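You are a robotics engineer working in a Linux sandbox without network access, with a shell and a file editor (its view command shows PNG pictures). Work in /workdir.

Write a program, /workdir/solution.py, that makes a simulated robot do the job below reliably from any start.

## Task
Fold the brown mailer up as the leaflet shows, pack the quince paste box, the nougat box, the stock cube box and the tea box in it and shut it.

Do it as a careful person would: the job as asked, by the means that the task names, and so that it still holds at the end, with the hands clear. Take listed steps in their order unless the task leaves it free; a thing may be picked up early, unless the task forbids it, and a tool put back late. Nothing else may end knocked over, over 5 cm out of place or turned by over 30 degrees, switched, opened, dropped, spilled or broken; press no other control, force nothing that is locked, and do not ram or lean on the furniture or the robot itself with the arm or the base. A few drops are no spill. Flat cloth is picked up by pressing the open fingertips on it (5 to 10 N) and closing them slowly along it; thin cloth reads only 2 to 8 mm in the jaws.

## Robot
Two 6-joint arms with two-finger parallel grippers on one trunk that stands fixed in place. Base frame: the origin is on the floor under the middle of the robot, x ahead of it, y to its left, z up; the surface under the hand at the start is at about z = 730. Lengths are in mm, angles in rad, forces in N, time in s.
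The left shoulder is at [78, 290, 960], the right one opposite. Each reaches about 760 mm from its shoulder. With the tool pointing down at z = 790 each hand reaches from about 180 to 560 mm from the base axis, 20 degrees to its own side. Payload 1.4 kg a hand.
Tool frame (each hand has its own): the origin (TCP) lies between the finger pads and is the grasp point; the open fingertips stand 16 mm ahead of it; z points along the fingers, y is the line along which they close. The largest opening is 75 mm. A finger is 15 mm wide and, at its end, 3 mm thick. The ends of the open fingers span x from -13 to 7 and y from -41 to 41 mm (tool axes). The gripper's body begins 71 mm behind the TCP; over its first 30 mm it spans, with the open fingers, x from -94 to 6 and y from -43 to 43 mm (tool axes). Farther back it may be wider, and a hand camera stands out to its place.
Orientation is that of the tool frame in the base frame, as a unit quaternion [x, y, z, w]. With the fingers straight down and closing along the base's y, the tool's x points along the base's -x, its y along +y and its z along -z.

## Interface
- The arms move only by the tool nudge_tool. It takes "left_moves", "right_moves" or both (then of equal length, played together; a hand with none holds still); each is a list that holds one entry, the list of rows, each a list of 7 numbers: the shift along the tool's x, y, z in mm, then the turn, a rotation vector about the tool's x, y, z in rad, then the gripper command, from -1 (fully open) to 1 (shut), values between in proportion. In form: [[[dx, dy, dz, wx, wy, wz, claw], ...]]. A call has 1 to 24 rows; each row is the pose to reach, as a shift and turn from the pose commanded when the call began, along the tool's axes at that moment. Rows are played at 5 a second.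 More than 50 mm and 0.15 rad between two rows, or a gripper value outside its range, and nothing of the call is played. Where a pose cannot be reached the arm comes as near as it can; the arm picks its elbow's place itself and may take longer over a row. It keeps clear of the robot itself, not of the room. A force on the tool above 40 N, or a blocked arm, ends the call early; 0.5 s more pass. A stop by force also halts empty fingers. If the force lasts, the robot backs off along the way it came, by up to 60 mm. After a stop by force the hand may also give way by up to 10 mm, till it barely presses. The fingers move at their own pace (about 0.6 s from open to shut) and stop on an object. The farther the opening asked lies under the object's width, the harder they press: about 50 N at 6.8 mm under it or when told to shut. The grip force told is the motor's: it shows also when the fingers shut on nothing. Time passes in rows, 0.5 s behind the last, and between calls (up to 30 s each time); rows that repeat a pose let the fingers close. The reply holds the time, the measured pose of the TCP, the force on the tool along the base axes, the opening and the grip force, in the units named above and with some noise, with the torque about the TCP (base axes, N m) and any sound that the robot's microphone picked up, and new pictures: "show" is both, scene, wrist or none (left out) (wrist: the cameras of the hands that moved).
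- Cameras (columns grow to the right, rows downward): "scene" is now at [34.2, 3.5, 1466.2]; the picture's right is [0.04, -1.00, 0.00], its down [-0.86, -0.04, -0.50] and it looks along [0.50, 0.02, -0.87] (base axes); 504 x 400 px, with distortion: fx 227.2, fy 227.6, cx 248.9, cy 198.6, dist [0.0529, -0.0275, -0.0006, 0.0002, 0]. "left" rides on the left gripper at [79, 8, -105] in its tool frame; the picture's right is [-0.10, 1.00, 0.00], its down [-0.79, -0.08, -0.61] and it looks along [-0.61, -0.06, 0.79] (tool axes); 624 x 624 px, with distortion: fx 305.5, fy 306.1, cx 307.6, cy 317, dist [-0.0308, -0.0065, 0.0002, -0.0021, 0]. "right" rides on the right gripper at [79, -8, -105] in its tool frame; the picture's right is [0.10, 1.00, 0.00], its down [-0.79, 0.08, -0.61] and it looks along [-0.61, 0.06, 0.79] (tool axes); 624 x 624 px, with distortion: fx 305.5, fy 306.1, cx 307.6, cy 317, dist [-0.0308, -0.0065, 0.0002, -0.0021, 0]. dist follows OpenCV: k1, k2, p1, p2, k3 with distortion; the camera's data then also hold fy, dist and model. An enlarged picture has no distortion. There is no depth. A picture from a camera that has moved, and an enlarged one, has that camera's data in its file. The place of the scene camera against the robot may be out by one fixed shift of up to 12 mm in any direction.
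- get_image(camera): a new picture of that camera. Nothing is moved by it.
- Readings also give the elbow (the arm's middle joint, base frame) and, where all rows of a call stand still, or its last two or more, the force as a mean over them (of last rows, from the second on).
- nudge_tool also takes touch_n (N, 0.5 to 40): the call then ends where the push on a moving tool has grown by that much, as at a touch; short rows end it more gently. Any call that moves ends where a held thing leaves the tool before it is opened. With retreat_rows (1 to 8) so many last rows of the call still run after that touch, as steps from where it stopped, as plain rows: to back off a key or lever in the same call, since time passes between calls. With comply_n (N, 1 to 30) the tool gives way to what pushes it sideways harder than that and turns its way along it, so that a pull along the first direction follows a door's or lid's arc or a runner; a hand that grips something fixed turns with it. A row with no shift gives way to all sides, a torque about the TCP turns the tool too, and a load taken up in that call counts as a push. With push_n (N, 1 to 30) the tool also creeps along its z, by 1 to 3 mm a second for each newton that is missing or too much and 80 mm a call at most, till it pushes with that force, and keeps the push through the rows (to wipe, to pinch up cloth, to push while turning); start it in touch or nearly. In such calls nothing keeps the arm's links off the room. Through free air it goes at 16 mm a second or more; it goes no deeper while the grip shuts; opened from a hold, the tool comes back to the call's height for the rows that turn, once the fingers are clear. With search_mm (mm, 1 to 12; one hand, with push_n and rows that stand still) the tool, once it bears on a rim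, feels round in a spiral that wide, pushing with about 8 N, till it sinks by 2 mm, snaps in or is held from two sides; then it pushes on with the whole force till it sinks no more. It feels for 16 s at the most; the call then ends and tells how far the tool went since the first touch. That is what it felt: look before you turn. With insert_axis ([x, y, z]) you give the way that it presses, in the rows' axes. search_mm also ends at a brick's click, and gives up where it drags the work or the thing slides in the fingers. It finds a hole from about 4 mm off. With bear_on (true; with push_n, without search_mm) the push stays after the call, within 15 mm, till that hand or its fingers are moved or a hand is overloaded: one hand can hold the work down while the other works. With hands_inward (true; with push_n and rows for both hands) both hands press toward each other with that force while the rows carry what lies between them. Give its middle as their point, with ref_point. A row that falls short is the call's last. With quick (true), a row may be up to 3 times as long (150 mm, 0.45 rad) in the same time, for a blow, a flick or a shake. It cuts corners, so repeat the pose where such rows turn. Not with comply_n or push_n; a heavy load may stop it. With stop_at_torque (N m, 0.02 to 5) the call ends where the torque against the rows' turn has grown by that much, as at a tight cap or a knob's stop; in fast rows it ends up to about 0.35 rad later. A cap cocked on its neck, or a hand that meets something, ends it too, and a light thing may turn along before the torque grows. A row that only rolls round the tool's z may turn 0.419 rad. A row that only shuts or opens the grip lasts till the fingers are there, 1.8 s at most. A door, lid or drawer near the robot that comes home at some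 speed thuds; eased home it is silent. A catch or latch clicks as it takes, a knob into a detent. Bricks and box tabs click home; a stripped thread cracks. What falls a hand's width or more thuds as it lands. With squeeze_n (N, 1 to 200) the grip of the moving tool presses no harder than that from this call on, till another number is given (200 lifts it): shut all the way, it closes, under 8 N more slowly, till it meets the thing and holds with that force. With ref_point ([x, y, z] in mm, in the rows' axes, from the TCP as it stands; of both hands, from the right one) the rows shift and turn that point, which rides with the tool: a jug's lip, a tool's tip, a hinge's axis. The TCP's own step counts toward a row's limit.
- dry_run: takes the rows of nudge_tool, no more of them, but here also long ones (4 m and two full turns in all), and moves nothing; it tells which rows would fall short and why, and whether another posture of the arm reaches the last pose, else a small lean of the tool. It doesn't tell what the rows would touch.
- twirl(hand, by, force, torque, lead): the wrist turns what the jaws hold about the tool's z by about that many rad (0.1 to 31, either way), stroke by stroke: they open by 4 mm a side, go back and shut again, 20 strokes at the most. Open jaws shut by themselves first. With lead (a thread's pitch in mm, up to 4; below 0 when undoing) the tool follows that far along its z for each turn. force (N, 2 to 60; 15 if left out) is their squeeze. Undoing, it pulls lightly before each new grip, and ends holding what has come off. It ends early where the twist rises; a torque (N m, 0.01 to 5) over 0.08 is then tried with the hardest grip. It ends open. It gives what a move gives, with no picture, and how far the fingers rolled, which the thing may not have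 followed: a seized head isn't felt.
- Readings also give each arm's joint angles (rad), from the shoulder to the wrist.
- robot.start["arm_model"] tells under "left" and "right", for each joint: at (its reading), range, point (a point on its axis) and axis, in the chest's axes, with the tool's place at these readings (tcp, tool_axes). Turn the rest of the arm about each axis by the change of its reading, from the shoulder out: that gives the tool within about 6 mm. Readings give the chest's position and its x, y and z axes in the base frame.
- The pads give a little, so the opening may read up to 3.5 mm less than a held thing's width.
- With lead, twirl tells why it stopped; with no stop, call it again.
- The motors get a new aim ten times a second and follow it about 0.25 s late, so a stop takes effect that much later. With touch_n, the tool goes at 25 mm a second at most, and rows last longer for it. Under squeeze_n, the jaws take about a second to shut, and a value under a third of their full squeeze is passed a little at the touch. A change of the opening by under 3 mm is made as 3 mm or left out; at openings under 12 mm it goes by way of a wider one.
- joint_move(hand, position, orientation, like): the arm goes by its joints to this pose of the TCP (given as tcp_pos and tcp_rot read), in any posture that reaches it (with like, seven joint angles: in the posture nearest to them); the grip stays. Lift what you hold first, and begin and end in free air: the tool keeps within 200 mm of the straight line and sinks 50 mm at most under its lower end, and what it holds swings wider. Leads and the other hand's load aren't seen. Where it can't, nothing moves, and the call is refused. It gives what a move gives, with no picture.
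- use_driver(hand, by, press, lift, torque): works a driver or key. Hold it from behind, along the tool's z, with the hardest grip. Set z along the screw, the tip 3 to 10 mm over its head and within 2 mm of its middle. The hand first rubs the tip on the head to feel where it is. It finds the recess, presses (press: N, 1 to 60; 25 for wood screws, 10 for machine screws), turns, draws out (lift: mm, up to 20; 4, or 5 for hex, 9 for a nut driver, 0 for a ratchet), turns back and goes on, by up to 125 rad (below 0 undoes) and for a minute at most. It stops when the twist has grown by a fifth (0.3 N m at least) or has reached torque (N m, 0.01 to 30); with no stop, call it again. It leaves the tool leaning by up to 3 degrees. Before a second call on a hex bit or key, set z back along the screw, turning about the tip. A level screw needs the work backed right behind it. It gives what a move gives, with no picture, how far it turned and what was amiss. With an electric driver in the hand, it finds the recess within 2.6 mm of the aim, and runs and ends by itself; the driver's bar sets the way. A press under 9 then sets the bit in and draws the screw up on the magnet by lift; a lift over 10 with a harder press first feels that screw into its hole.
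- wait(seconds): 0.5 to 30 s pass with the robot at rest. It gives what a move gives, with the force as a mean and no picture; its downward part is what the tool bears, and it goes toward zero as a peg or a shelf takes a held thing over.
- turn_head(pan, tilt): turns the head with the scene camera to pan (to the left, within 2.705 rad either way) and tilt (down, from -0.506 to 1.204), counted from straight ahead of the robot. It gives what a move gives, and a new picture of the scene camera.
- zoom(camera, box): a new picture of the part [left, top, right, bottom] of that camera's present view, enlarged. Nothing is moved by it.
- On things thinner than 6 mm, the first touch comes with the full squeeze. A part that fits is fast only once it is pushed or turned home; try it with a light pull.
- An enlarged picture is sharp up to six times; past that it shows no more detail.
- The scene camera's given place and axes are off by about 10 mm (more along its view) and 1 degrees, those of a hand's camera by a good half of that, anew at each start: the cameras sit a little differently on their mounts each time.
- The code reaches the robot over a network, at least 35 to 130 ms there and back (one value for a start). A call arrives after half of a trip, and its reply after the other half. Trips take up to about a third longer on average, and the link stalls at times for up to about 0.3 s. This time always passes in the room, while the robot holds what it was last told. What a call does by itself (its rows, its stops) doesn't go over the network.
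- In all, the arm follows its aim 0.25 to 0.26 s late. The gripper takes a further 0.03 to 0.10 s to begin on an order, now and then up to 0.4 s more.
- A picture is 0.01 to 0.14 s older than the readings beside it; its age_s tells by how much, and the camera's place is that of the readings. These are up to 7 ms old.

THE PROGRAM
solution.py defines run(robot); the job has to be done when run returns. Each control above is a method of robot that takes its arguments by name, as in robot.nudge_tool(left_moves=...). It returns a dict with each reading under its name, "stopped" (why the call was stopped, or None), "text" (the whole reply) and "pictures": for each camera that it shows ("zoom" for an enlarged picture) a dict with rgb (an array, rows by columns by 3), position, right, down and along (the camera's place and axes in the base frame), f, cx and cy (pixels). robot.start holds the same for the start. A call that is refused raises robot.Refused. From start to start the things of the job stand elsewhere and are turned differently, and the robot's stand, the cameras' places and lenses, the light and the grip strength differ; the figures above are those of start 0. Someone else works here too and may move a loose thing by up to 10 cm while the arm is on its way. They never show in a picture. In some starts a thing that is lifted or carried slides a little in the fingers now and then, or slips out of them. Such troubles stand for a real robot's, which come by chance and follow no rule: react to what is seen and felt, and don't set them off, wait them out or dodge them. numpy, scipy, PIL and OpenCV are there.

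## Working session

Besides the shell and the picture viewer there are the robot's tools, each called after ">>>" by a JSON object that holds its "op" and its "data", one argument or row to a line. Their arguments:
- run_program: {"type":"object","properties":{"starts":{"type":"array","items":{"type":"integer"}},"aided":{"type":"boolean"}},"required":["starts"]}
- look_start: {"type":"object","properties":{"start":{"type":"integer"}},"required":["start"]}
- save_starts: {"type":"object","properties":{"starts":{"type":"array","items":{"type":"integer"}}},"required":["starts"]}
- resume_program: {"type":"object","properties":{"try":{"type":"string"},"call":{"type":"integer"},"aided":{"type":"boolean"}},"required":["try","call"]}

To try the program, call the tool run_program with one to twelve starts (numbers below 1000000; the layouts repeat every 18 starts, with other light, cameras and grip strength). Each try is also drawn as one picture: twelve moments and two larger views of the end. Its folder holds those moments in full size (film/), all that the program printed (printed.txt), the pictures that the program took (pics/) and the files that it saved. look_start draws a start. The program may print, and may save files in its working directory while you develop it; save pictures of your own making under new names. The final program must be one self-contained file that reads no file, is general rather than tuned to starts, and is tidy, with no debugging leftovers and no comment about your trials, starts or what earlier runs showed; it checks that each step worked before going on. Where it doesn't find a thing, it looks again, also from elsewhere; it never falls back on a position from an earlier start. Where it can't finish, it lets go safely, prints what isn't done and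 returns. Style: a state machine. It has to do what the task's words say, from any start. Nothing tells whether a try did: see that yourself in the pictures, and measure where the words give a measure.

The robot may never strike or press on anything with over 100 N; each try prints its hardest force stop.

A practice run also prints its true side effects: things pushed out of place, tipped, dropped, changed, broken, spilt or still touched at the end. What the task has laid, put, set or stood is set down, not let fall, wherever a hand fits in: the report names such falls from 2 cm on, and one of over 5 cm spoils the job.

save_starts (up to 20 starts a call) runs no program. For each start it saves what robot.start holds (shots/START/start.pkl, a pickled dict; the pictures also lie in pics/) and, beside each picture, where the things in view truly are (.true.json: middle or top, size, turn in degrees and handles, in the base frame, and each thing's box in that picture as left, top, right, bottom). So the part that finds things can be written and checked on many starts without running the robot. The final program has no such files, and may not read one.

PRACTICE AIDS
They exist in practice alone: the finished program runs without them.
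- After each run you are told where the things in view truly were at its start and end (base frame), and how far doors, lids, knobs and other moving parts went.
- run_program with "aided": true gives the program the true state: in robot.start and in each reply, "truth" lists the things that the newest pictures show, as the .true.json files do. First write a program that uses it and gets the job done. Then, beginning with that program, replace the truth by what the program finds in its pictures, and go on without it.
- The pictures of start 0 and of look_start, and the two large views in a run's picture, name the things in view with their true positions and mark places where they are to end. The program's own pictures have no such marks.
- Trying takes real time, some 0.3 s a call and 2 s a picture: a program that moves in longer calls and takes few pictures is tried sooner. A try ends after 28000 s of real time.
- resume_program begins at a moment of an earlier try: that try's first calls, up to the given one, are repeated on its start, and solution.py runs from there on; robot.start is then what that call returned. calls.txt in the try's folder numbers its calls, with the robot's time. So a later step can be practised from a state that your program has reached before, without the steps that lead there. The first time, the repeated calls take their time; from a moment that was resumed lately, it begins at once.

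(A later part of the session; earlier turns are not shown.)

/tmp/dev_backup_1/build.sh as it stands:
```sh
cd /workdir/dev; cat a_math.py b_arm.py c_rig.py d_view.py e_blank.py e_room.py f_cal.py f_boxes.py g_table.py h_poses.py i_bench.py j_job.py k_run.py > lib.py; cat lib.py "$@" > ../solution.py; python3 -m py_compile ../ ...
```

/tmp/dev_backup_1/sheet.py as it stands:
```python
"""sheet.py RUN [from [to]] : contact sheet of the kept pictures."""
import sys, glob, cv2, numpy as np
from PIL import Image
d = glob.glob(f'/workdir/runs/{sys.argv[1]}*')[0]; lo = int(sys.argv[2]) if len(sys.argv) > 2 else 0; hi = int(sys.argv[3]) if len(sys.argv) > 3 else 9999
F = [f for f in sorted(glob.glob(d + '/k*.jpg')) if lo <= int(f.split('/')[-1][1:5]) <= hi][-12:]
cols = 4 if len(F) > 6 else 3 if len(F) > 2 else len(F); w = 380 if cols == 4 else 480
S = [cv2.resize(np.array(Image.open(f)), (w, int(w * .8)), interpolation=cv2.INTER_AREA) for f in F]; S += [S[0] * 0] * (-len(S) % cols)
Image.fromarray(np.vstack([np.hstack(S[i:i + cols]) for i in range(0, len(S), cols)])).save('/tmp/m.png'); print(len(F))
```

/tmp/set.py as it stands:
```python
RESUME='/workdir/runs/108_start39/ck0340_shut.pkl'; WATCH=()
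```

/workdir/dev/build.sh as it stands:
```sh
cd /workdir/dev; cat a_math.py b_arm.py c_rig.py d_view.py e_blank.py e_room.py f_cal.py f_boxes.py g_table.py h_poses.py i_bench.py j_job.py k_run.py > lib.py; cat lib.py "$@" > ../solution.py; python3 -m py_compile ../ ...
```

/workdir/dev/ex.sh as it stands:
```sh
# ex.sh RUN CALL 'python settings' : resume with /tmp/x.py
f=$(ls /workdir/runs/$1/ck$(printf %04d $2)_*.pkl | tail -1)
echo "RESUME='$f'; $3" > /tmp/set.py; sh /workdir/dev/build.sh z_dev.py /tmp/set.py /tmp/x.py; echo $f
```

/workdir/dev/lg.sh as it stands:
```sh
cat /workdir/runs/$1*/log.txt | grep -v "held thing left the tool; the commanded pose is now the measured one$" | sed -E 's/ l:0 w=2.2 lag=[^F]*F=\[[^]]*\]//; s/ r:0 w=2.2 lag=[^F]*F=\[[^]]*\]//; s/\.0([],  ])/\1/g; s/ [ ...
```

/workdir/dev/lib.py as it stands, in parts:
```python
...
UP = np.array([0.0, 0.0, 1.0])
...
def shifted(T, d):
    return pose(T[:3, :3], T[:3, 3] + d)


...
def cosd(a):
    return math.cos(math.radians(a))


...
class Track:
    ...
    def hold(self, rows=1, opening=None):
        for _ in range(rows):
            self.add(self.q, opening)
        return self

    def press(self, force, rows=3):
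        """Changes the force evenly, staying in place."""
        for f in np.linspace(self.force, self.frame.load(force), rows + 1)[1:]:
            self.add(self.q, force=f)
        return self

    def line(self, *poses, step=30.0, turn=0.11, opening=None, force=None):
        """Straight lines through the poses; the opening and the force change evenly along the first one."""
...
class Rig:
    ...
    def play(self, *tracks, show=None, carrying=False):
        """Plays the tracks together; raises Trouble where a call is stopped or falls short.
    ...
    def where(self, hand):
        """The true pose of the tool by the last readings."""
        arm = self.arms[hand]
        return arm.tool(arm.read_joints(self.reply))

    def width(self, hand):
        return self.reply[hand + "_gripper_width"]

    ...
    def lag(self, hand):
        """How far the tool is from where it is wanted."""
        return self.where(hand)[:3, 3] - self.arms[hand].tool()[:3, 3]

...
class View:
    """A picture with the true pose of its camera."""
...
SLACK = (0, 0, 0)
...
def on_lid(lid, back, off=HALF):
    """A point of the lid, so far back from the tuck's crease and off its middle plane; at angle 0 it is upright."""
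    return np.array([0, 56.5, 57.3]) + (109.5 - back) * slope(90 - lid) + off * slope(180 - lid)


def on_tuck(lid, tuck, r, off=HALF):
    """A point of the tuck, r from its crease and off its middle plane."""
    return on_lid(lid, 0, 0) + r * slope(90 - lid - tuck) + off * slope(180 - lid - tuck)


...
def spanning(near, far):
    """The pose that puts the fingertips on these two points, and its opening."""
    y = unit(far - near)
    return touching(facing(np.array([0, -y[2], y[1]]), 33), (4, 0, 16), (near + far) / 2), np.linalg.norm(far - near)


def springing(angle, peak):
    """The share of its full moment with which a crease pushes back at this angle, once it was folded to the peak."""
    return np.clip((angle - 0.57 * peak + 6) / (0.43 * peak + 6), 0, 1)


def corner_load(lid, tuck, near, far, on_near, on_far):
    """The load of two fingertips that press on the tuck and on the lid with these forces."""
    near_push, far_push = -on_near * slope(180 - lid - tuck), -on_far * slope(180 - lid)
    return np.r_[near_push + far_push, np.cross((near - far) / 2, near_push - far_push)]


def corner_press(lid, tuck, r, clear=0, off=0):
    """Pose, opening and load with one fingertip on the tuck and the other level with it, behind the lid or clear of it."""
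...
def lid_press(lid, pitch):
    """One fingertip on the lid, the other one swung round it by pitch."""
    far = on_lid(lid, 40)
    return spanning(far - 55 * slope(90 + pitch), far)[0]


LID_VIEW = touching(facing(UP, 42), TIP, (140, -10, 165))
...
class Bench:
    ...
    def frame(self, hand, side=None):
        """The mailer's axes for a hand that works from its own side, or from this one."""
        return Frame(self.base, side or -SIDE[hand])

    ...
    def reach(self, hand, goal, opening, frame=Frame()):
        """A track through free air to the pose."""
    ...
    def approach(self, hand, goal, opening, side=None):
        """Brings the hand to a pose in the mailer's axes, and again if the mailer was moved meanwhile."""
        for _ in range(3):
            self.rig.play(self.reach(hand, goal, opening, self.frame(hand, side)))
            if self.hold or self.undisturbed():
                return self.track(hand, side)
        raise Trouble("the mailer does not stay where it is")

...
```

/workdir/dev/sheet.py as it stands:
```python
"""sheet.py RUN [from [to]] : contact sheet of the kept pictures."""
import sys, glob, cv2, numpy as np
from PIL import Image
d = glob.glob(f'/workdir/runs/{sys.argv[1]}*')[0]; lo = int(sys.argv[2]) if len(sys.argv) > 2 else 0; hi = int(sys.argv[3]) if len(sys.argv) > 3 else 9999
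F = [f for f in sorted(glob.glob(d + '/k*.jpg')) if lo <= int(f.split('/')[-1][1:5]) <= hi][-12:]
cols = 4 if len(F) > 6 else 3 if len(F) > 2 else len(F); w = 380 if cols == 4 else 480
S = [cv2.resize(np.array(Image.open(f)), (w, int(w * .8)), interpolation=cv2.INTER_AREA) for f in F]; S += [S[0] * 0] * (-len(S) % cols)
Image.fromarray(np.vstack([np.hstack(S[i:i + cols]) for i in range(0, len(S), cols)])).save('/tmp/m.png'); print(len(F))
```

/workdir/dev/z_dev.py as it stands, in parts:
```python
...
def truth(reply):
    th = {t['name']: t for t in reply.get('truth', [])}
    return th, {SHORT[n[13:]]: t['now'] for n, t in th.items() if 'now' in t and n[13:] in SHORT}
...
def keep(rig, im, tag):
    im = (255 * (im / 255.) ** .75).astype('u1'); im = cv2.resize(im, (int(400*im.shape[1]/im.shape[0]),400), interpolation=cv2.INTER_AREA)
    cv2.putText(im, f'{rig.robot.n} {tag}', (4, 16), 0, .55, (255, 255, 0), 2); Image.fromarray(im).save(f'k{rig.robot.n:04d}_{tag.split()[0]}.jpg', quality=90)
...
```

>>> {"op": "resume_program", "data": {
  "try": "108_start39",
  "call": 340,
  "aided": true
}}

```text
start 39: the program ran to its end; ended at 824 s after 65 calls; force stops 0; side effects: ob box lid is still touched; picture: runs/109_start39/film.png
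truly, at the start (base frame, mm): brown mailer middle [303.0, 139.0, 731.0], turned -120.0 degrees; quince paste box middle [483.0, 420.0, 739.0], turned 169.0 degrees; brown mailer inside top [307.0, 137.0, 733.0], turned -120.0 degrees; nougat box middle [272.0, -265.0, 739.0], turned -69.0 degrees; stock cube box middle [306.0, 436.0, 739.0], turned -131.0 degrees; tea box middle [496.0, -188.0, 739.0], turned 177.0 degrees; brown mailer right back ear middle [317.0, -7.0, 731.0], turned to 0.0 degrees (shut 90.0, open 0.0); brown mailer right wall top middle [225.0, 1.0, 731.0], turned to 0.0 degrees (shut 90.0, open 0.0); brown mailer right outer wall middle [240.0, 28.0, 731.0], turned to -0.0 degrees (shut 90.0, open 0.0); brown mailer right inner wall middle [209.0, -27.0, 731.0], turned to 0.0 degrees (shut 90.0, open 0.0); brown mailer right lid wing middle [397.0, -39.0, 731.0], turned to 0.0 degrees (shut 90.0, open 0.0); brown mailer right front ear middle [171.0, 76.0, 731.0], turned to -0.0 degrees (shut 90.0, open 0.0); brown mailer back wall middle [377.0, 97.0, 731.0], turned to -0.0 degrees (shut 90.0, open 0.0); brown mailer lid middle [450.0, 56.0, 731.0], turned to -0.0 degrees (shut 90.0, open 0.0); brown mailer front wall middle [229.0, 181.0, 731.0], turned to 0.0 degrees (shut 90.0, open 0.0); brown mailer left front ear middle [289.0, 284.0, 731.0], turned to -0.0 degrees (shut 90.0, open 0.0)
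truly, at the end (base frame, mm): brown mailer middle [410.0, -1.0, 731.0], turned -91.0 degrees; brown mailer tuck flap middle [359.0, 0.0, 782.0], turned to 102.7 degrees (shut 90.0, open 0.0); brown mailer lid middle [411.0, -1.0, 798.0], turned to 79.2 degrees (shut 90.0, open 0.0); brown mailer front wall middle [353.0, 0.0, 760.0], turned to 89.5 degrees (shut 90.0, open 0.0); brown mailer right lid wing middle [405.0, -88.0, 777.0], turned to 88.8 degrees (shut 90.0, open 0.0); brown mailer right wall top middle [408.0, -96.0, 788.0], turned to 92.1 degrees (shut 90.0, open 0.0); brown mailer right front ear middle [376.0, -95.0, 759.0], turned to 89.5 degrees (shut 90.0, open 0.0); brown mailer right inner wall middle [408.0, -92.0, 760.0], turned to 87.1 degrees (shut 90.0, open 0.0); brown mailer left lid wing middle [408.0, 87.0, 777.0], turned to 88.6 degrees (shut 90.0, open 0.0); brown mailer back wall middle [466.0, -2.0, 760.0], turned to 91.3 degrees (shut 90.0, open 0.0); brown mailer left wall top middle [412.0, 94.0, 788.0], turned to 91.2 degrees (shut 90.0, open 0.0); brown mailer right outer wall middle [408.0, -99.0, 760.0], turned to 89.5 degrees (shut 90.0, open 0.0); brown mailer left inner wall middle [412.0, 91.0, 760.0], turned to 88.1 degrees (shut 90.0, open 0.0); brown mailer left outer wall middle [412.0, 98.0, 760.0], turned to 89.5 degrees (shut 90.0, open 0.0); leaflet middle [732.0, 36.0, 863.0], turned -89.0 degrees
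truly, parts that move: brown mailer right back ear turns from 90 (shut) to 0 (open) degrees: 0 at the start, -95.7 to 163.2 on the way, 89.5 at the end; brown mailer right wall top turns from 90 (shut) to 0 (open) degrees: 0 at the start, 0 to 98.4 on the way, 92.1 at the end; brown mailer right outer wall turns from 90 (shut) to 0 (open) degrees: -0 at the start, -8.6 to 90.4 on the way, 89.5 at the end; brown mailer right inner wall turns from 90 (shut) to 0 (open) degrees: 0 at the start, -0.1 to 108.2 on the way, 87.1 at the end; brown mailer right lid wing turns from 90 (shut) to 0 (open) degrees: 0 at the start, -3 to 161.1 on the way, 88.8 at the end; brown mailer right front ear turns from 90 (shut) to 0 (open) degrees: -0 at the start, -0 to 90.3 on the way, 89.5 at the end; brown mailer back wall turns from 90 (shut) to 0 (open) degrees: -0 at the start, -0.1 to 138.1 on the way, 91.3 at the end; brown mailer lid turns from 90 (shut) to 0 (open) degrees: -0 at the start, -3.4 to 91.5 on the way, 79.2 at the end
start t=719 {'tuck': 172.0, 'lid': 34.8, 'right wing': 88.7, 'left wing': 87.5, 'back': 90.5, 'front': 89.5} w=123.3 [ 0. -2.  1.]
down t=730 {'lid': 91.5, 'tuck': 102.8, 'front': 89.4, 'right wing': 88.9, 'back': 91.4, 'left wing': 88.9} w=62.0 [ 0.  1. 11.]
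rest0 t=733 {'lid': 91.5, 'tuck': 102.8, 'front': 89.4, 'right wing': 88.9, 'back': 91.4, 'left wing': 88.9} w=62.1 [-1.  1. 10.]
f4 t=735 {'lid': 91.5, 'tuck': 102.8, 'front': 89.4, 'right wing': 88.9, 'back': 91.3, 'left wing': 88.9} w=63.6 [-0. -1.  1.]
f2 t=736 {'lid': 90.8, 'tuck': 102.8, 'front': 89.4, 'right wing': 88.9, 'back': 91.3, 'left wing': 88.9} w=65.1 [ 1. -0.  1.]
f0 t=738 {'lid': 88.6, 'tuck': 102.8, 'front': 89.4, 'right wing': 88.8, 'back': 91.3, 'left wing': 88.8} w=68.1 [-1.  2. -1.]
h6 t=740 {'lid': 84.1, 'tuck': 102.8, 'front': 89.4, 'right wing': 88.8, 'back': 91.3, 'left wing': 88.7} w=72.9 [0. 0. 0.]
h14 t=742 {'tuck': 102.8, 'lid': 78.1, 'front': 89.4, 'right wing': 88.8, 'left wing': 88.6, 'back': 91.3} w=79.8 [-0.  0. -0.]
rest1 t=774 {'lid': 91.5, 'tuck': 102.8, 'front': 89.5, 'right wing': 88.9, 'back': 91.4, 'left wing': 88.9} w=62.3 [ 1. -1.  9.]
f4 t=776 {'lid': 91.5, 'tuck': 102.8, 'front': 89.5, 'right wing': 88.9, 'back': 91.3, 'left wing': 88.9} w=64.1 [0. 1. 2.]
f2 t=778 {'lid': 91.2, 'tuck': 102.8, 'front': 89.5, 'right wing': 88.9, 'back': 91.3, 'left wing': 88.9} w=64.6 [ 1. -0.  1.]
f0 t=779 {'lid': 90.2, 'tuck': 102.8, 'front': 89.5, 'right wing': 88.9, 'back': 91.3, 'left wing': 88.9} w=66.8 [ 0.  1. -1.]
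h6 t=781 {'lid': 90.2, 'tuck': 102.8, 'front': 89.5, 'right wing': 88.9, 'back': 91.3} w=70.4 [-0.  1. -1.]
h14 t=783 {'lid': 90.2, 'tuck': 102.8, 'front': 89.5, 'right wing': 88.9, 'back': 91.3} w=77.3 [ 1.  1. -2.]
rest2 t=815 {'lid': 91.5, 'tuck': 102.7, 'front': 89.5, 'right wing': 88.9, 'back': 91.4} w=62.5 [ 0. -1. 11.]
f4 t=817 {'lid': 91.5, 'tuck': 102.7, 'front': 89.5, 'right wing': 88.9, 'back': 91.4} w=64.0 [ 2. -2.  4.]
f2 t=818 {'lid': 90.6, 'tuck': 102.7, 'front': 89.5, 'right wing': 88.9, 'back': 91.3, 'left wing': 88.9} w=65.5 [ 1. -1.  1.]
f0 t=820 {'lid': 89.2, 'tuck': 102.7, 'front': 89.5, 'right wing': 88.8, 'back': 91.3, 'left wing': 88.8} w=67.7 [ 2. -0. -0.]
h6 t=822 {'lid': 88.5, 'tuck': 102.7, 'front': 89.5, 'right wing': 88.8, 'back': 91.3, 'left wing': 88.8} w=69.0 [ 1. -0. -0.]
h14 t=824 {'tuck': 102.7, 'lid': 79.2, 'front': 89.5, 'right wing': 88.8, 'left wing': 88.6, 'back': 91.3} w=79.8 [ 1.  1. -0.]
```

```bash
cd /workdir/dev; head -c 1500 first_success.txt; ls old; grep -l "corner_cradle\|cradle" ../runs/*/solution.py | head -3; for r in $(ls -d ../runs/0[5-7]*); do if grep -q "tuck=" $r/printed.txt 2>/dev/null; then echo $r $(grep -c . $r/printed.txt) $(grep "tuck=" $r/printed.txt | tail -1 | grep -oE "(lid|tuck)=[-0-9.]+" | tr '\n' ' '); fi; done 2>/dev/null | tail -24
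```

```text
import itertools
import math
import re
from collections import namedtuple

import cv2
import numpy as np
from scipy.ndimage import map_coordinates
from scipy.optimize import least_squares
from scipy.spatial.transform import Rotation

TABLE = 730.0
UP = np.array([0.0, 0.0, 1.0])
DOWN = np.diag([-1.0, 1.0, -1.0])
SIDE = {"left": 1, "right": -1}
OTHER = {"left": "right", "right": "left"}


# ---------------------------------------------------------------- geometry

def unit(v):
    v = np.asarray(v, float)
    return v / np.linalg.norm(v)


def rot(v):
    """Rotation matrix of a rotation vector."""
    return cv2.Rodrigues(np.array(v, float))[0]


def log(R):
    """Rotation vector of a rotation matrix."""
    w = np.array([R[2, 1] - R[1, 2], R[0, 2] - R[2, 0], R[1, 0] - R[0, 1]]) / 2
    s, c = math.sqrt(w @ w), (R[0, 0] + R[1, 1] + R[2, 2] - 1) / 2
    if c < -0.9:
        return Rotation.from_matrix(R).as_rotvec()
    return w if s < 1e-9 else w * (math.atan2(s, c) / s)


def pose(R=None, p=(0, 0, 0)):
    T = np.eye(4)
    if R is not None:
        T[:3, :3] = R
    T[:3, 3] = p
    return T


def inv(T):
    return pose(T[:3, :3].T, -T[:3, :3].T @ T[:3, 3])


def carry(T, P):
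    return np.asarray(P, float) @ T[:3, :3].T + T[:3, 3]


def twist(x):
    return pose(rot(x[3:]), x[:3])


def hinge(point, axis, angle):
    R = rot(axis * angle)
    return pose(R, point - R @ point)


def shifted(T, d):
    return pose(T[:3, :3], T[:3, 3] + d)


def blend(A, B, t):
    return poa_math.py
b_arm.py
c_rig.py
d_view.py
e1.py
e2.py
e_blank.py
e_room.py
f_boxes.py
f_cal.py
g_job0.py
kin.py
m1.py
m2.py
mot0.py
old_e_blank.py
old_f_cal.py
r1.py
r10.py
r11.py
r2.py
r3.py
r4.py
r5.py
r6.py
r7.py
r8.py
r9.py
vis0.py
x1.py
x10.py
x11.py
x12.py
x13.py
x14.py
x15.py
x16.py
x17.py
x18.py
x19.py
x2.py
x20.py
x21.py
x22.py
x23.py
x24.py
x25.py
x26.py
x27.py
x28.py
x29.py
x3.py
x30.py
x31.py
x32.py
x33.py
x34.py
x35.py
x36.py
x37.py
x38.py
x39.py
x4.py
x5.py
x6.py
x7.py
x8.py
x9.py
y_close.py
y_pack.py
y_prim.py
y_prop.py
y_roll.py
y_shift.py
y_side.py
y_side2.py
y_side3.py
y_side4.py
z_dev.py
../runs/073_start11/solution.py
../runs/074_start11/solution.py
../runs/075_start11/solution.py
../runs/062_start11 27 tuck=37
../runs/063_start11 21 lid=1 tuck=37
../runs/064_start11 21 lid=54 tuck=30
../runs/065_start11 31 lid=-18 tuck=95
../runs/066_start11 27 lid=91 tuck=88
../runs/067_start11 24 lid=8 tuck=72
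../runs/068_start11 25 lid=53 tuck=102
../runs/069_start11 3 lid=91 tuck=100
```

```bash
cd /workdir/dev; for r in 065 066 067; do echo "--- $r"; sed -E 's/ [LR] ?(outer|top|inner|be|fe)=[-0-9.]+//g; s/\.0([],  ])/\1/g' ../runs/${r}_start11/printed.txt | cut -c1-150 | tail -22; done; sed -n '/^def run/,$p' ../runs/066_start11/solution.py | tail -42 | cut -c1-190
```

```text
--- 065
    near r 56.6 off -12.4   far d 30.6 off 0.8 W 50.6 2.2
CHECKPOINT corner call 311
lid20 tip [ -2.  21. 138.] lag [ 2. 13.  0.] F [-0.  3.  6.] [313]  [401, 4, 731] -90 0 back=90 front=89 Lwing=87 Rwing=87 tuck=112
    near r 66.8 off -9.2   far d 32.2 off -10.2 W 48.6 22.4
   <314> stopped in row 6 (right hand): the held thing left the tool; the commanded pose is now the measured one
lid40 tip [  3. -13. 109.] lag [ 6.  2. -5.] F [-3.  4.  1.] [316]  [376, 4, 731] -91 0 back=91 front=90 Lwing=87 lid=9 Rwing=87 tuck=90
    near r 83.2 off -50.7   far d 48.8 off -34.4 W 48.6 6.3
lid55 tip [  3. -24.  96.] lag [6. 2. 2.] F [1. 0. 4.] [318]  [376, 4, 731] -91 0 back=91 front=90 Lwing=87 lid=24 Rwing=87 tuck=92
    near r 82.3 off -42.1   far d 42.5 off -32.1 W 48.6 5.6
lid62 tip [  1. -27.  87.] lag [4. 3. 4.] F [ 1. -1.  6.] [320]  [376, 6, 731] -91 0 back=91 front=90 Lwing=87 lid=32 Rwing=87 tuck=95
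    near r 81.9 off -37.4   far d 41.6 off -30.3 W 48.4 5.5
lid68 tip [ -0. -30.  79.] lag [3. 2. 5.] F [2. 1. 6.] [322]  [376, 6, 731] -91 0 back=91 front=90 Lwing=87 lid=38 Rwing=87 tuck=96
    near r 80.8 off -34.3   far d 40.1 off -28.6 W 48.4 4.6
CHECKPOINT entered call 322
down69 tip [ -1. -27.  83.] lag [2. 7. 7.] F [ 1. -1.  4.] [324]  [376, 6, 731] -91 0 back=91 front=90 Lwing=87 lid=34 Rwing=87 tuck=96
down71 tip [ -2. -19.  93.] lag [ 1. 18. 12.] F [ 2. -1.  7.] [326]  [376, 6, 731] -91 0 back=91 front=90 Lwing=87 lid=17 Rwing=87 tuck=97
down75 tip [ -2.  -7. 101.] lag [ 2. 31. 18.] F [ 4. -1. 12.] [328]  [376, 6, 731] -91 0 back=90 front=90 Lwing=87 lid=2 Rwing=87 tuck=98
down82 tip [ -2.  -2. 102.] lag [ 1. 36. 26.] F [ 4. -1. 18.] [330]  [376, 6, 732] -91 0 back=90 front=90 Lwing=87 Rwing=87 tuck=98
down90 tip [-3.  4. 99.] lag [ 1. 43. 33.] F [ 5. -0. 20.] [332]  [377, 7, 742] -91 11 back=89 front=90 Lwing=87 lid=13 Rwing=87 tuck=97
CHECKPOINT down call 332
free tip [  4. -39. 166.] lag [  7.   3. -10.] F [ 1. -0. -5.] [334]  [333, -2, 778] -92 7 back=89 Lwing=87 lid=-18 Rwing=87 tuck=95
end tip [ 470. -114.  214.] lag [-3.  2.  0.] F [2. 4. 2.] [337]  [333, -3, 731] -93 0 Lwing=87 Rwing=87
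--- 066
    near r 30.2 off 2.6   far d 21.3 off 6.9 W 42.5 0.5
30,107 tip [  1.  -9. 123.] lag [ 4. -5. -5.] F [-1.  0.  4.] [313]  [409, 4, 731] -90 0 back=91 front=89 lid=38 tuck=105
    near r 30 off 2.3   far d 35.2 off 5.3 W 45.8 1.1
45,108 tip [ -4.  -4. 108.] lag [-1.  8.  4.] F [ 1. -2.  4.] [315]  [420, 7, 731] -91 0 back=91 front=89 lid=42 tuck=106
    near r 36.6 off -6.4   far d 52.5 off 8.2 W 55.2 0.5
53,109 tip [-5. -5. 95.] lag [-2.  7.  5.] F [ 1. -2.  6.] [317]  [420, 7, 731] -91 0 back=91 front=89 lid=47 tuck=107
    near r 41.5 off -6.4   far d 64.5 off 6.5 W 64.2 1.7
59,109 tip [-6. -3. 83.] lag [-2. 10.  1.] F [-0.  1.  4.] [319]  [420, 7, 731] -91 0 back=91 front=89 lid=54 tuck=113
    near r 44.9 off -6   far d 74.1 off 6 W 68.4 1.9
65,109 tip [-6. -6. 77.] lag [-3.  9.  2.] F [-2.  3.  2.] [321]  [420, 7, 731] -91 0 back=91 front=89 lid=59 tuck=115
    near r 45.8 off -4.8   far d 72.6 off 4.6 W 66 2.2
69,109 tip [ -6. -10.  75.] lag [-2.  7.  5.] F [-2.  2.  2.] [323]  [420, 7, 731] -91 0 back=91 front=89 lid=61 tuck=111
    near r 46.2 off -4.9   far d 69.4 off 3.9 W 66 2.4
CHECKPOINT entered call 323
down70 tip [ -5. -12.  75.] lag [-2. 11.  2.] F [-1.  1.  4.] [325]  [419, 7, 731] -91 0 back=91 front=89 lid=61 tuck=105
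down73 tip [ -3. -15.  73.] lag [ 0.  8. -6.] F [-0. -1.  5.] [327]  [419, 7, 731] -91 0 back=91 front=89 lid=77 tuck=100
down77 tip [ -2. -16.  68.] lag [  1.   8. -11.] F [ 1. -2.  5.] [329]  [419, 7, 731] -91 0 back=91 front=89 lid=88 tuck=92
down83 tip [ -2. -16.  64.] lag [  1.   9. -10.] F [-1.  1.  8.] [331]  [419, 7, 731] -91 0 back=91 front=89 lid=91 tuck=88
down90 tip [ -1. -16.  63.] lag [ 2.  9. -5.] F [-0. -1. 10.] [333]  [419, 7, 731] -91 0 back=91 front=89 lid=91 tuck=88
CHECKPOINT down call 333
free tip [ -1. -28. 176.] lag [ 3. -2. -3.] F [ 0. -1. -1.] [335]  [419, 7, 731] -91 0 back=91 front=89 lid=91 tuck=88
end tip [ 477. -115.  215.] lag [ 3. -0.  1.] F [-0.  1. -0.] [338]  [419, 7, 731] -91 0 
--- 067
14,104 tip [  0.  11. 143.] lag [ 3. -5. -7.] F [-1. -2.  4.] [309]  [409, 4, 731] -90 0 back=91 front=89 lid=17 tuck=110
    near r 37.9 off 2.2   far d 23.9 off -0 W 38.7 0.9
8,150 tip [ -1.  26. 139.] lag [  2. -10.   3.] F [ 3. -3.  4.] [311]  [409, 4, 731] -90 0 back=91 front=89 lid=13 tuck=146
    near r 31.6 off 3.1   far d 30 off -0.8 W 20.5 2.0
CHECKPOINT squeezed call 311
40,112 tip [ -2.   4. 117.] lag [ 1. 12.  4.] F [-1.  4.  4.] [313]  [404, 4, 731] -91 0 back=91 front=89 lid=19 tuck=128
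    near r 59.9 off 6.7   far d 45.9 off -7.6 W 45.8 2.6
58,112 tip [-2.  0. 98.] lag [ 1. 11. 14.] F [ 1.  1. 10.] [315]  [400, 4, 731] -92 0 back=91 front=89 lid=16 tuck=95
    near r 77.9 off -44.5   far d 65 off -12 W 63.1 0.1
64,112 tip [-2. -4. 92.] lag [ 1. 10. 16.] F [ 2. -1. 12.] [317]  [400, 4, 731] -92 0 back=91 front=89 lid=22 tuck=95
    near r 78 off -43.5   far d 64.4 off -11.9 W 63.4 0.9
70,112 tip [-1. -7. 87.] lag [ 2.  8. 17.] F [ 4. -4. 13.] [319]  [401, 4, 731] -92 0 back=91 front=89 lid=28 tuck=96
    near r 77.6 off -42.4   far d 63.5 off -11.3 W 63.4 0.9
CHECKPOINT entered call 319
down72 tip [-2. -7. 88.] lag [ 2. 14. 17.] F [ 4. -4. 12.] [321]  [401, 4, 731] -92 0 back=90 front=89 lid=26 tuck=90
down75 tip [-2. -1. 97.] lag [ 1. 21. 21.] F [ 3. -4. 15.] [323]  [401, 4, 732] -92 0 back=90 front=90 lid=17 tuck=90
down78 tip [ -2.   5. 101.] lag [ 1. 26. 24.] F [ 2. -3. 16.] [325]  [401, 4, 732] -92 0 back=90 front=90 lid=11 tuck=90
down83 tip [ -2.   5. 101.] lag [ 1. 26. 27.] F [ 2. -1. 21.] [327]  [401, 4, 732] -92 0 back=90 front=90 lid=11 tuck=90
down90 tip [ -3.   6. 100.] lag [ 1. 29. 32.] F [ 3. -2. 23.] [329]  [401, 4, 734] -92 2 back=89 front=90 lid=15 tuck=90
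CHECKPOINT down call 329
free tip [ -1. -23. 176.] lag [ 2.  1. -2.] F [ 1.  0. -1.] [331]  [374, -1, 731] -94 0 back=90 front=90 lid=8 tuck=72
end tip [ 474. -115.  213.] lag [ 0. -0. -1.] F [1. 3. 2.] [334]  [374, -1, 731] -94 0 
def run(robot):
    global BOX
    job = restore(Job, robot, '/workdir/runs/065_start11/ck_tuck.pkl'); rig = job.rig
    BOX = ((-120, -60, 0), (120, -60, 0), (120, 60, 0), (-120, 60, 0), (0, 60, 150))
    HIDE.extend(['ear', 'inner', 'outer', 'top', 'wing'])
    try:
        shut(job, 'right')
        job.angles.update(lid=90, tuck=90); job.park('right'); rig.robot.wait(seconds=5); tell(job, 'right', 'end', 1, BOX)
    finally:
        sheets()
```

```bash
cd /workdir/dev; cp -r /workdir/dev /tmp/dev_backup_2; cat > /tmp/x.py <<'E'
def cradle(lid, tuck, r=34):
    back = np.interp(lid, (10, 35), (28, 40))
    near, far = on_tuck(lid, tuck, r), on_lid(lid, back)
    on_near = 210 / r * springing(tuck, PEAK)
    on_far = max(0, min(230, 17 * lid) - on_near * (r + 109.5 * cosd(tuck))) / (109.5 - back)
    return *spanning(near, far), corner_load(lid, tuck, near, far, on_near, on_far)
def peek(job, tag):
    rig = job.rig; r = rig.robot.get_image(camera='left'); th, ang = truth(r); r2 = rig.robot.zoom(camera='scene', box=[150, 100, 350, 260]); ang.update(truth(r2)[1]); th.update(truth(r2)[0])
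    v = View(r['pictures']['left'], rig.where('left') @ rig.arms['left'].lens, white=rig.white['left']); keep(rig, v.rgb[330::-1, 490:130:-1], tag)
    B = job.base[:3, :3]
    print(tag, {k: round(a, 1) for k, a in ang.items() if k in ('lid', 'tuck')}, th.get('brown mailer', {}).get('centre', [0])[0], (rig.lag('right') @ B).round(), 'w', rig.width('right'), (np.array(rig.reply['right_contact_force']) @ B).round())
PEAK = 132
def work(job, state):
    self = job; rig, hand = self.rig, "right"
    start, opening, _ = corner_press(0, 43, 44, 8, 8)
    track = self.approach(hand, shifted(start, UP * 20), opening).line(start, step=10)
    rig.play(self.reach('left', shifted(LID_VIEW, (70, 0, 0)), 75, self.frame('left')))
    def go(tag):
        nonlocal track
        if tag in STOPS: rig.play(track.hold(1)); peek(job, tag); track = self.track(hand)
    steps = [(1, 45, 44, 8), (6, 50, 44, 8), (11, 56, 44, 8), (14, 62, 44, 8), (16, 68, 44, 8), (17, 74, 43, 7), (17, 80, 42, 6),
             (17, 86, 41, 4), (16, 92, 40), (15, 98, 39), (14, 104, 38), (13, 110, 37), (12, 118, 36), (11, 126, 35)]
    for step in steps:
        T, opening, load = corner_press(*step)
        track.line(T, opening=opening, step=5, force=load)
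    for lid, tuck, r in [(lid, PEAK, 34) for lid in range(11, 72, 4)] + [(72, 124, 33), (72, 116, 31), (73, 108, 29)]:
        T, opening, load = cradle(lid, tuck, r)
        track.line(T, opening=opening, step=5, force=load); go(f'c{lid}_{tuck}')
    for lid, pitch, down in ((75, 68, 4), (77, 82, 4), (80, 95, 5), (84, 100, 6), (90, 100, 8)):
        track.line(lid_press(lid, pitch), opening=55, step=4, force=-down * UP).hold(2); go(f'p{lid}')
    rig.play(track.hold(1))
    rig.play(self.track(hand).press(SLACK).line(shifted(lid_press(90, 100), UP * 15), step=4).line(shifted(lid_press(90, 100), UP * 110))); peek(job, 'end')
E
sh ex.sh 108_start39 335 "STOPS=('c11_132','c31_132','c51_132','c71_132','c72_116','c73_108','p75','p80','p90')"
```

```text
/workdir/runs/108_start39/ck0335_crease.pkl
```

>>> {"op": "resume_program", "data": {
  "try": "109_start39",
  "call": 335,
  "aided": true
}}

```text
start 39: the program ran to its end; ended at 738 s after 39 calls; force stops 0; side effects: none; picture: runs/110_start39/film.png
truly, at the start (base frame, mm): brown mailer middle [303.0, 139.0, 731.0], turned -120.0 degrees; quince paste box middle [483.0, 420.0, 739.0], turned 169.0 degrees; brown mailer inside top [307.0, 137.0, 733.0], turned -120.0 degrees; nougat box middle [272.0, -265.0, 739.0], turned -69.0 degrees; stock cube box middle [306.0, 436.0, 739.0], turned -131.0 degrees; tea box middle [496.0, -188.0, 739.0], turned 177.0 degrees; brown mailer right back ear middle [317.0, -7.0, 731.0], turned to 0.0 degrees (shut 90.0, open 0.0); brown mailer right wall top middle [225.0, 1.0, 731.0], turned to 0.0 degrees (shut 90.0, open 0.0); brown mailer right outer wall middle [240.0, 28.0, 731.0], turned to -0.0 degrees (shut 90.0, open 0.0); brown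 mailer right inner wall middle [209.0, -27.0, 731.0], turned to 0.0 degrees (shut 90.0, open 0.0); brown mailer right lid wing middle [397.0, -39.0, 731.0], turned to 0.0 degrees (shut 90.0, open 0.0); brown mailer right front ear middle [171.0, 76.0, 731.0], turned to -0.0 degrees (shut 90.0, open 0.0); brown mailer back wall middle [377.0, 97.0, 731.0], turned to -0.0 degrees (shut 90.0, open 0.0); brown mailer lid middle [450.0, 56.0, 731.0], turned to -0.0 degrees (shut 90.0, open 0.0); brown mailer front wall middle [229.0, 181.0, 731.0], turned to 0.0 degrees (shut 90.0, open 0.0); brown mailer left front ear middle [289.0, 284.0, 731.0], turned to -0.0 degrees (shut 90.0, open 0.0)
truly, at the end (base frame, mm): brown mailer inside top [411.0, -2.0, 733.0], turned -92.0 degrees; brown mailer lid middle [407.0, -1.0, 786.0], turned to 91.1 degrees (shut 90.0, open 0.0); brown mailer front wall middle [350.0, 1.0, 760.0], turned to 89.1 degrees (shut 90.0, open 0.0); brown mailer right wall top middle [403.0, -97.0, 788.0], turned to 92.4 degrees (shut 90.0, open 0.0); brown mailer tuck flap middle [353.0, 0.0, 759.0], turned to 88.5 degrees (shut 90.0, open 0.0); brown mailer left wall top middle [410.0, 94.0, 788.0], turned to 91.4 degrees (shut 90.0, open 0.0); brown mailer right lid wing middle [404.0, -89.0, 765.0], turned to 88.9 degrees (shut 90.0, open 0.0); brown mailer right inner wall middle [403.0, -93.0, 760.0], turned to 86.9 degrees (shut 90.0, open 0.0); brown mailer back wall middle [462.0, -3.0, 760.0], turned to 91.3 degrees (shut 90.0, open 0.0); brown mailer left lid wing middle [410.0, 86.0, 765.0], turned to 88.9 degrees (shut 90.0, open 0.0); brown mailer right outer wall middle [403.0, -100.0, 760.0], turned to 89.5 degrees (shut 90.0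, open 0.0); brown mailer left outer wall middle [410.0, 97.0, 760.0], turned to 89.5 degrees (shut 90.0, open 0.0); brown mailer left inner wall middle [410.0, 90.0, 760.0], turned to 87.9 degrees (shut 90.0, open 0.0); leaflet middle [732.0, 36.0, 863.0], turned -89.0 degrees
truly, parts that move: brown mailer right back ear turns from 90 (shut) to 0 (open) degrees: 0 at the start, -95.7 to 163.2 on the way, 89.5 at the end; brown mailer right wall top turns from 90 (shut) to 0 (open) degrees: 0 at the start, 0 to 98.4 on the way, 92.4 at the end; brown mailer right outer wall turns from 90 (shut) to 0 (open) degrees: -0 at the start, -8.6 to 90.4 on the way, 89.5 at the end; brown mailer right inner wall turns from 90 (shut) to 0 (open) degrees: 0 at the start, -0.1 to 108.2 on the way, 86.9 at the end; brown mailer right lid wing turns from 90 (shut) to 0 (open) degrees: 0 at the start, -3 to 161.1 on the way, 88.9 at the end; brown mailer right front ear turns from 90 (shut) to 0 (open) degrees: -0 at the start, -0 to 90.3 on the way, 89.5 at the end; brown mailer back wall turns from 90 (shut) to 0 (open) degrees: -0 at the start, -0.1 to 138.1 on the way, 91.3 at the end; brown mailer lid turns from 90 (shut) to 0 (open) degrees: -0 at the start, -3.4 to 91.1 on the way, 91.1 at the end
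c11_132 {'tuck': 126.1, 'lid': 13.0} 408.0 [ 2. -5.  3.] w 27.8 [ 2. -2.  5.]
c31_132 {'tuck': 138.1, 'lid': 21.9} 407.0 [1. 6. 3.] w 31.4 [-0.  3.  5.]
c51_132 {'tuck': 141.1, 'lid': 41.1} 407.0 [2. 7. 4.] w 32.0 [-0.  0.  4.]
c71_132 {'tuck': 142.6, 'lid': 61.6} 407.0 [3. 8. 6.] w 32.3 [ 0. -1.  5.]
c72_116 {'tuck': 134.0, 'lid': 57.2} 407.0 [ 2. 13.  9.] w 41.0 [ 1. -1.  2.]
c73_108 {'tuck': 133.8, 'lid': 55.1} 407.0 [ 2. 17. 11.] w 42.6 [-0. -2. -0.]
p75 {'tuck': 118.7, 'lid': 52.8} 407.0 [-0. 16. 11.] w 55.7 [1. 2. 5.]
p80 {'lid': 72.7, 'tuck': 101.9} 407.0 [ 0. 11.  2.] w 55.0 [ 1. -1.  5.]
p90 {'lid': 91.1, 'tuck': 90.8} 407.0 [ 1. 10. -3.] w 54.7 [-0.  1.  8.]
end {'lid': 91.1, 'tuck': 88.5} 407.0 [ 2. -0. -1.] w 54.7 [-0. -1. -1.]
```

```bash
cd /workdir/dev; python3 sheet.py 110_start39 338
```

```text
11
```

View /tmp/m.png

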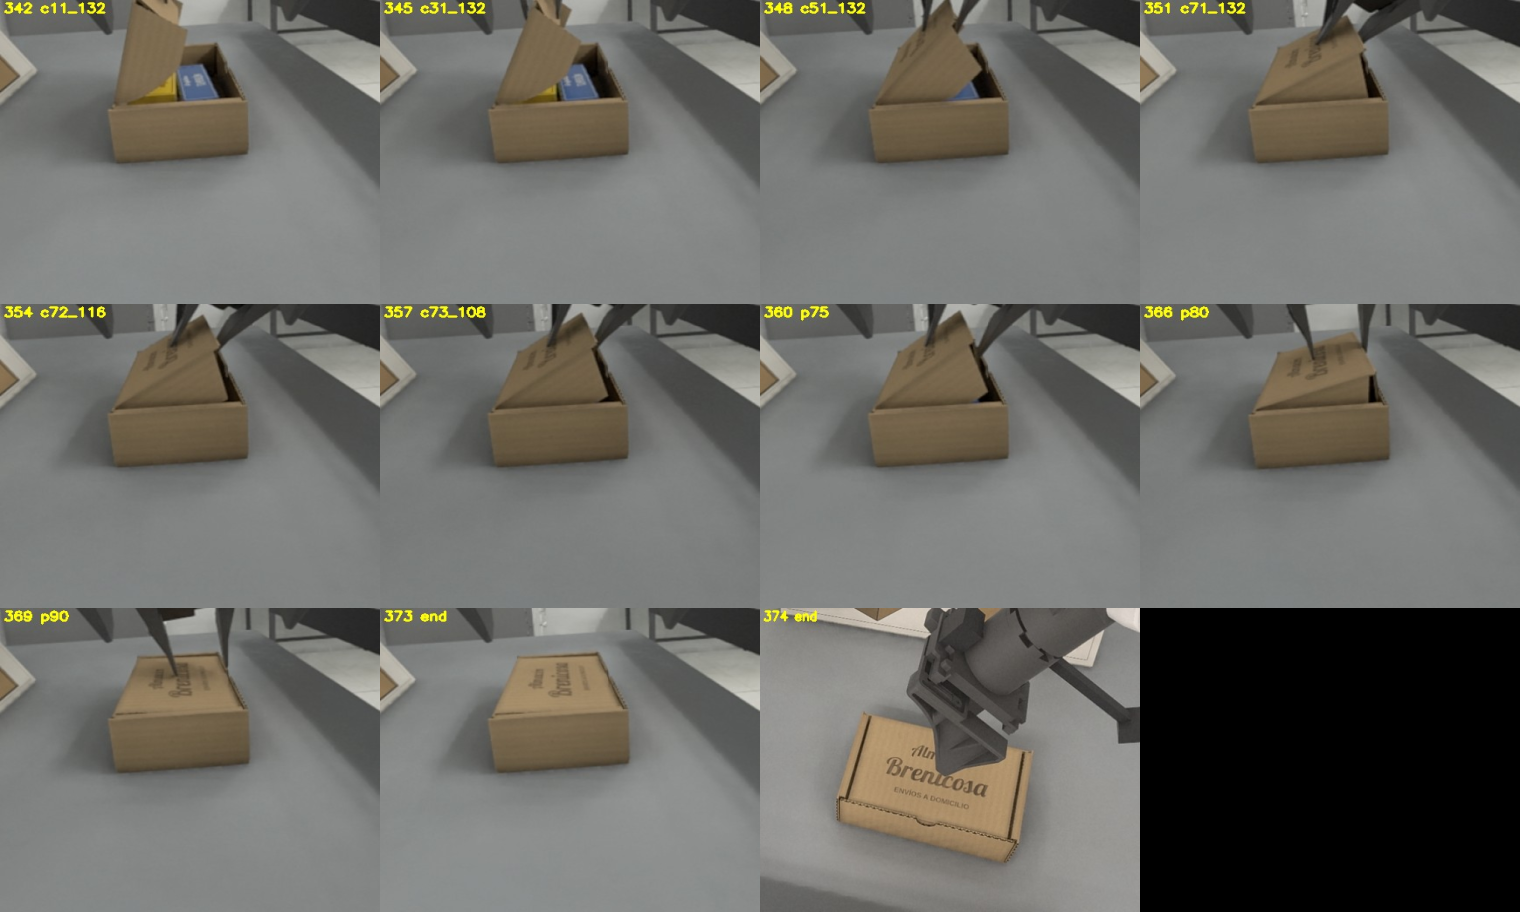

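```bash
cd /workdir/dev; ls; wc -l *.py; cat build.sh; cat /tmp/x.py
```

```text
a_math.py
b_arm.py
bd.sh
build.sh
c_rig.py
d_view.py
dv.py
e_blank.py
e_room.py
ex.sh
f_boxes.py
f_cal.py
fake.py
first_success.txt
g_table.py
h_poses.py
i_bench.py
j_job.py
k_run.py
lg.sh
lg2.sh
lg3.sh
lib.py
mklib.sh
old
res.sh
s.py
s2.py
s3.py
sheet.py
sm.py
sub.py
v1.py
z_dev.py
   105 a_math.py
   151 b_arm.py
   226 c_rig.py
    79 d_view.py
    20 dv.py
   193 e_blank.py
    39 e_room.py
    61 f_boxes.py
    54 f_cal.py
    65 fake.py
    46 g_table.py
   208 h_poses.py
   270 i_bench.py
   627 j_job.py
    32 k_run.py
  2091 lib.py
   330 s.py
    21 s2.py
    14 s3.py
     8 sheet.py
    11 sm.py
     2 sub.py
    13 v1.py
   125 z_dev.py
  4791 total
cd /workdir/dev; cat a_math.py b_arm.py c_rig.py d_view.py e_blank.py e_room.py f_cal.py f_boxes.py g_table.py h_poses.py i_bench.py j_job.py k_run.py > lib.py; cat lib.py "$@" > ../solution.py; python3 -m py_compile ../solution.py
def cradle(lid, tuck, r=34):
    back = np.interp(lid, (10, 35), (28, 40))
    near, far = on_tuck(lid, tuck, r), on_lid(lid, back)
    on_near = 210 / r * springing(tuck, PEAK)
    on_far = max(0, min(230, 17 * lid) - on_near * (r + 109.5 * cosd(tuck))) / (109.5 - back)
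    return *spanning(near, far), corner_load(lid, tuck, near, far, on_near, on_far)
def peek(job, tag):
    rig = job.rig; r = rig.robot.get_image(camera='left'); th, ang = truth(r); r2 = rig.robot.zoom(camera='scene', box=[150, 100, 350, 260]); ang.update(truth(r2)[1]); th.update(truth(r2)[0])
    v = View(r['pictures']['left'], rig.where('left') @ rig.arms['left'].lens, white=rig.white['left']); keep(rig, v.rgb[330::-1, 490:130:-1], tag)
    B = job.base[:3, :3]
    print(tag, {k: round(a, 1) for k, a in ang.items() if k in ('lid', 'tuck')}, th.get('brown mailer', {}).get('centre', [0])[0], (rig.lag('right') @ B).round(), 'w', rig.width('right'), (np.array(rig.reply['right_contact_force']) @ B).round())
PEAK = 132
def work(job, state):
    self = job; rig, hand = self.rig, "right"
    start, opening, _ = corner_press(0, 43, 44, 8, 8)
    track = self.approach(hand, shifted(start, UP * 20), opening).line(start, step=10)
    rig.play(self.reach('left', shifted(LID_VIEW, (70, 0, 0)), 75, self.frame('left')))
    def go(tag):
        nonlocal track
        if tag in STOPS: rig.play(track.hold(1)); peek(job, tag); track = self.track(hand)
    steps = [(1, 45, 44, 8), (6, 50, 44, 8), (11, 56, 44, 8), (14, 62, 44, 8), (16, 68, 44, 8), (17, 74, 43, 7), (17, 80, 42, 6),
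             (17, 86, 41, 4), (16, 92, 40), (15, 98, 39), (14, 104, 38), (13, 110, 37), (12, 118, 36), (11, 126, 35)]
    for step in steps:
        T, opening, load = corner_press(*step)
        track.line(T, opening=opening, step=5, force=load)
    for lid, tuck, r in [(lid, PEAK, 34) for lid in range(11, 72, 4)] + [(72, 124, 33), (72, 116, 31), (73, 108, 29)]:
        T, opening, load = cradle(lid, tuck, r)
        track.line(T, opening=opening, step=5, force=load); go(f'c{lid}_{tuck}')
    for lid, pitch, down in ((75, 68, 4), (77, 82, 4), (80, 95, 5), (84, 100, 6), (90, 100, 8)):
        track.line(lid_press(lid, pitch), opening=55, step=4, force=-down * UP).hold(2); go(f'p{lid}')
    rig.play(track.hold(1))
    rig.play(self.track(hand).press(SLACK).line(shifted(lid_press(90, 100), UP * 15), step=4).line(shifted(lid_press(90, 100), UP * 110))); peek(job, 'end')
```

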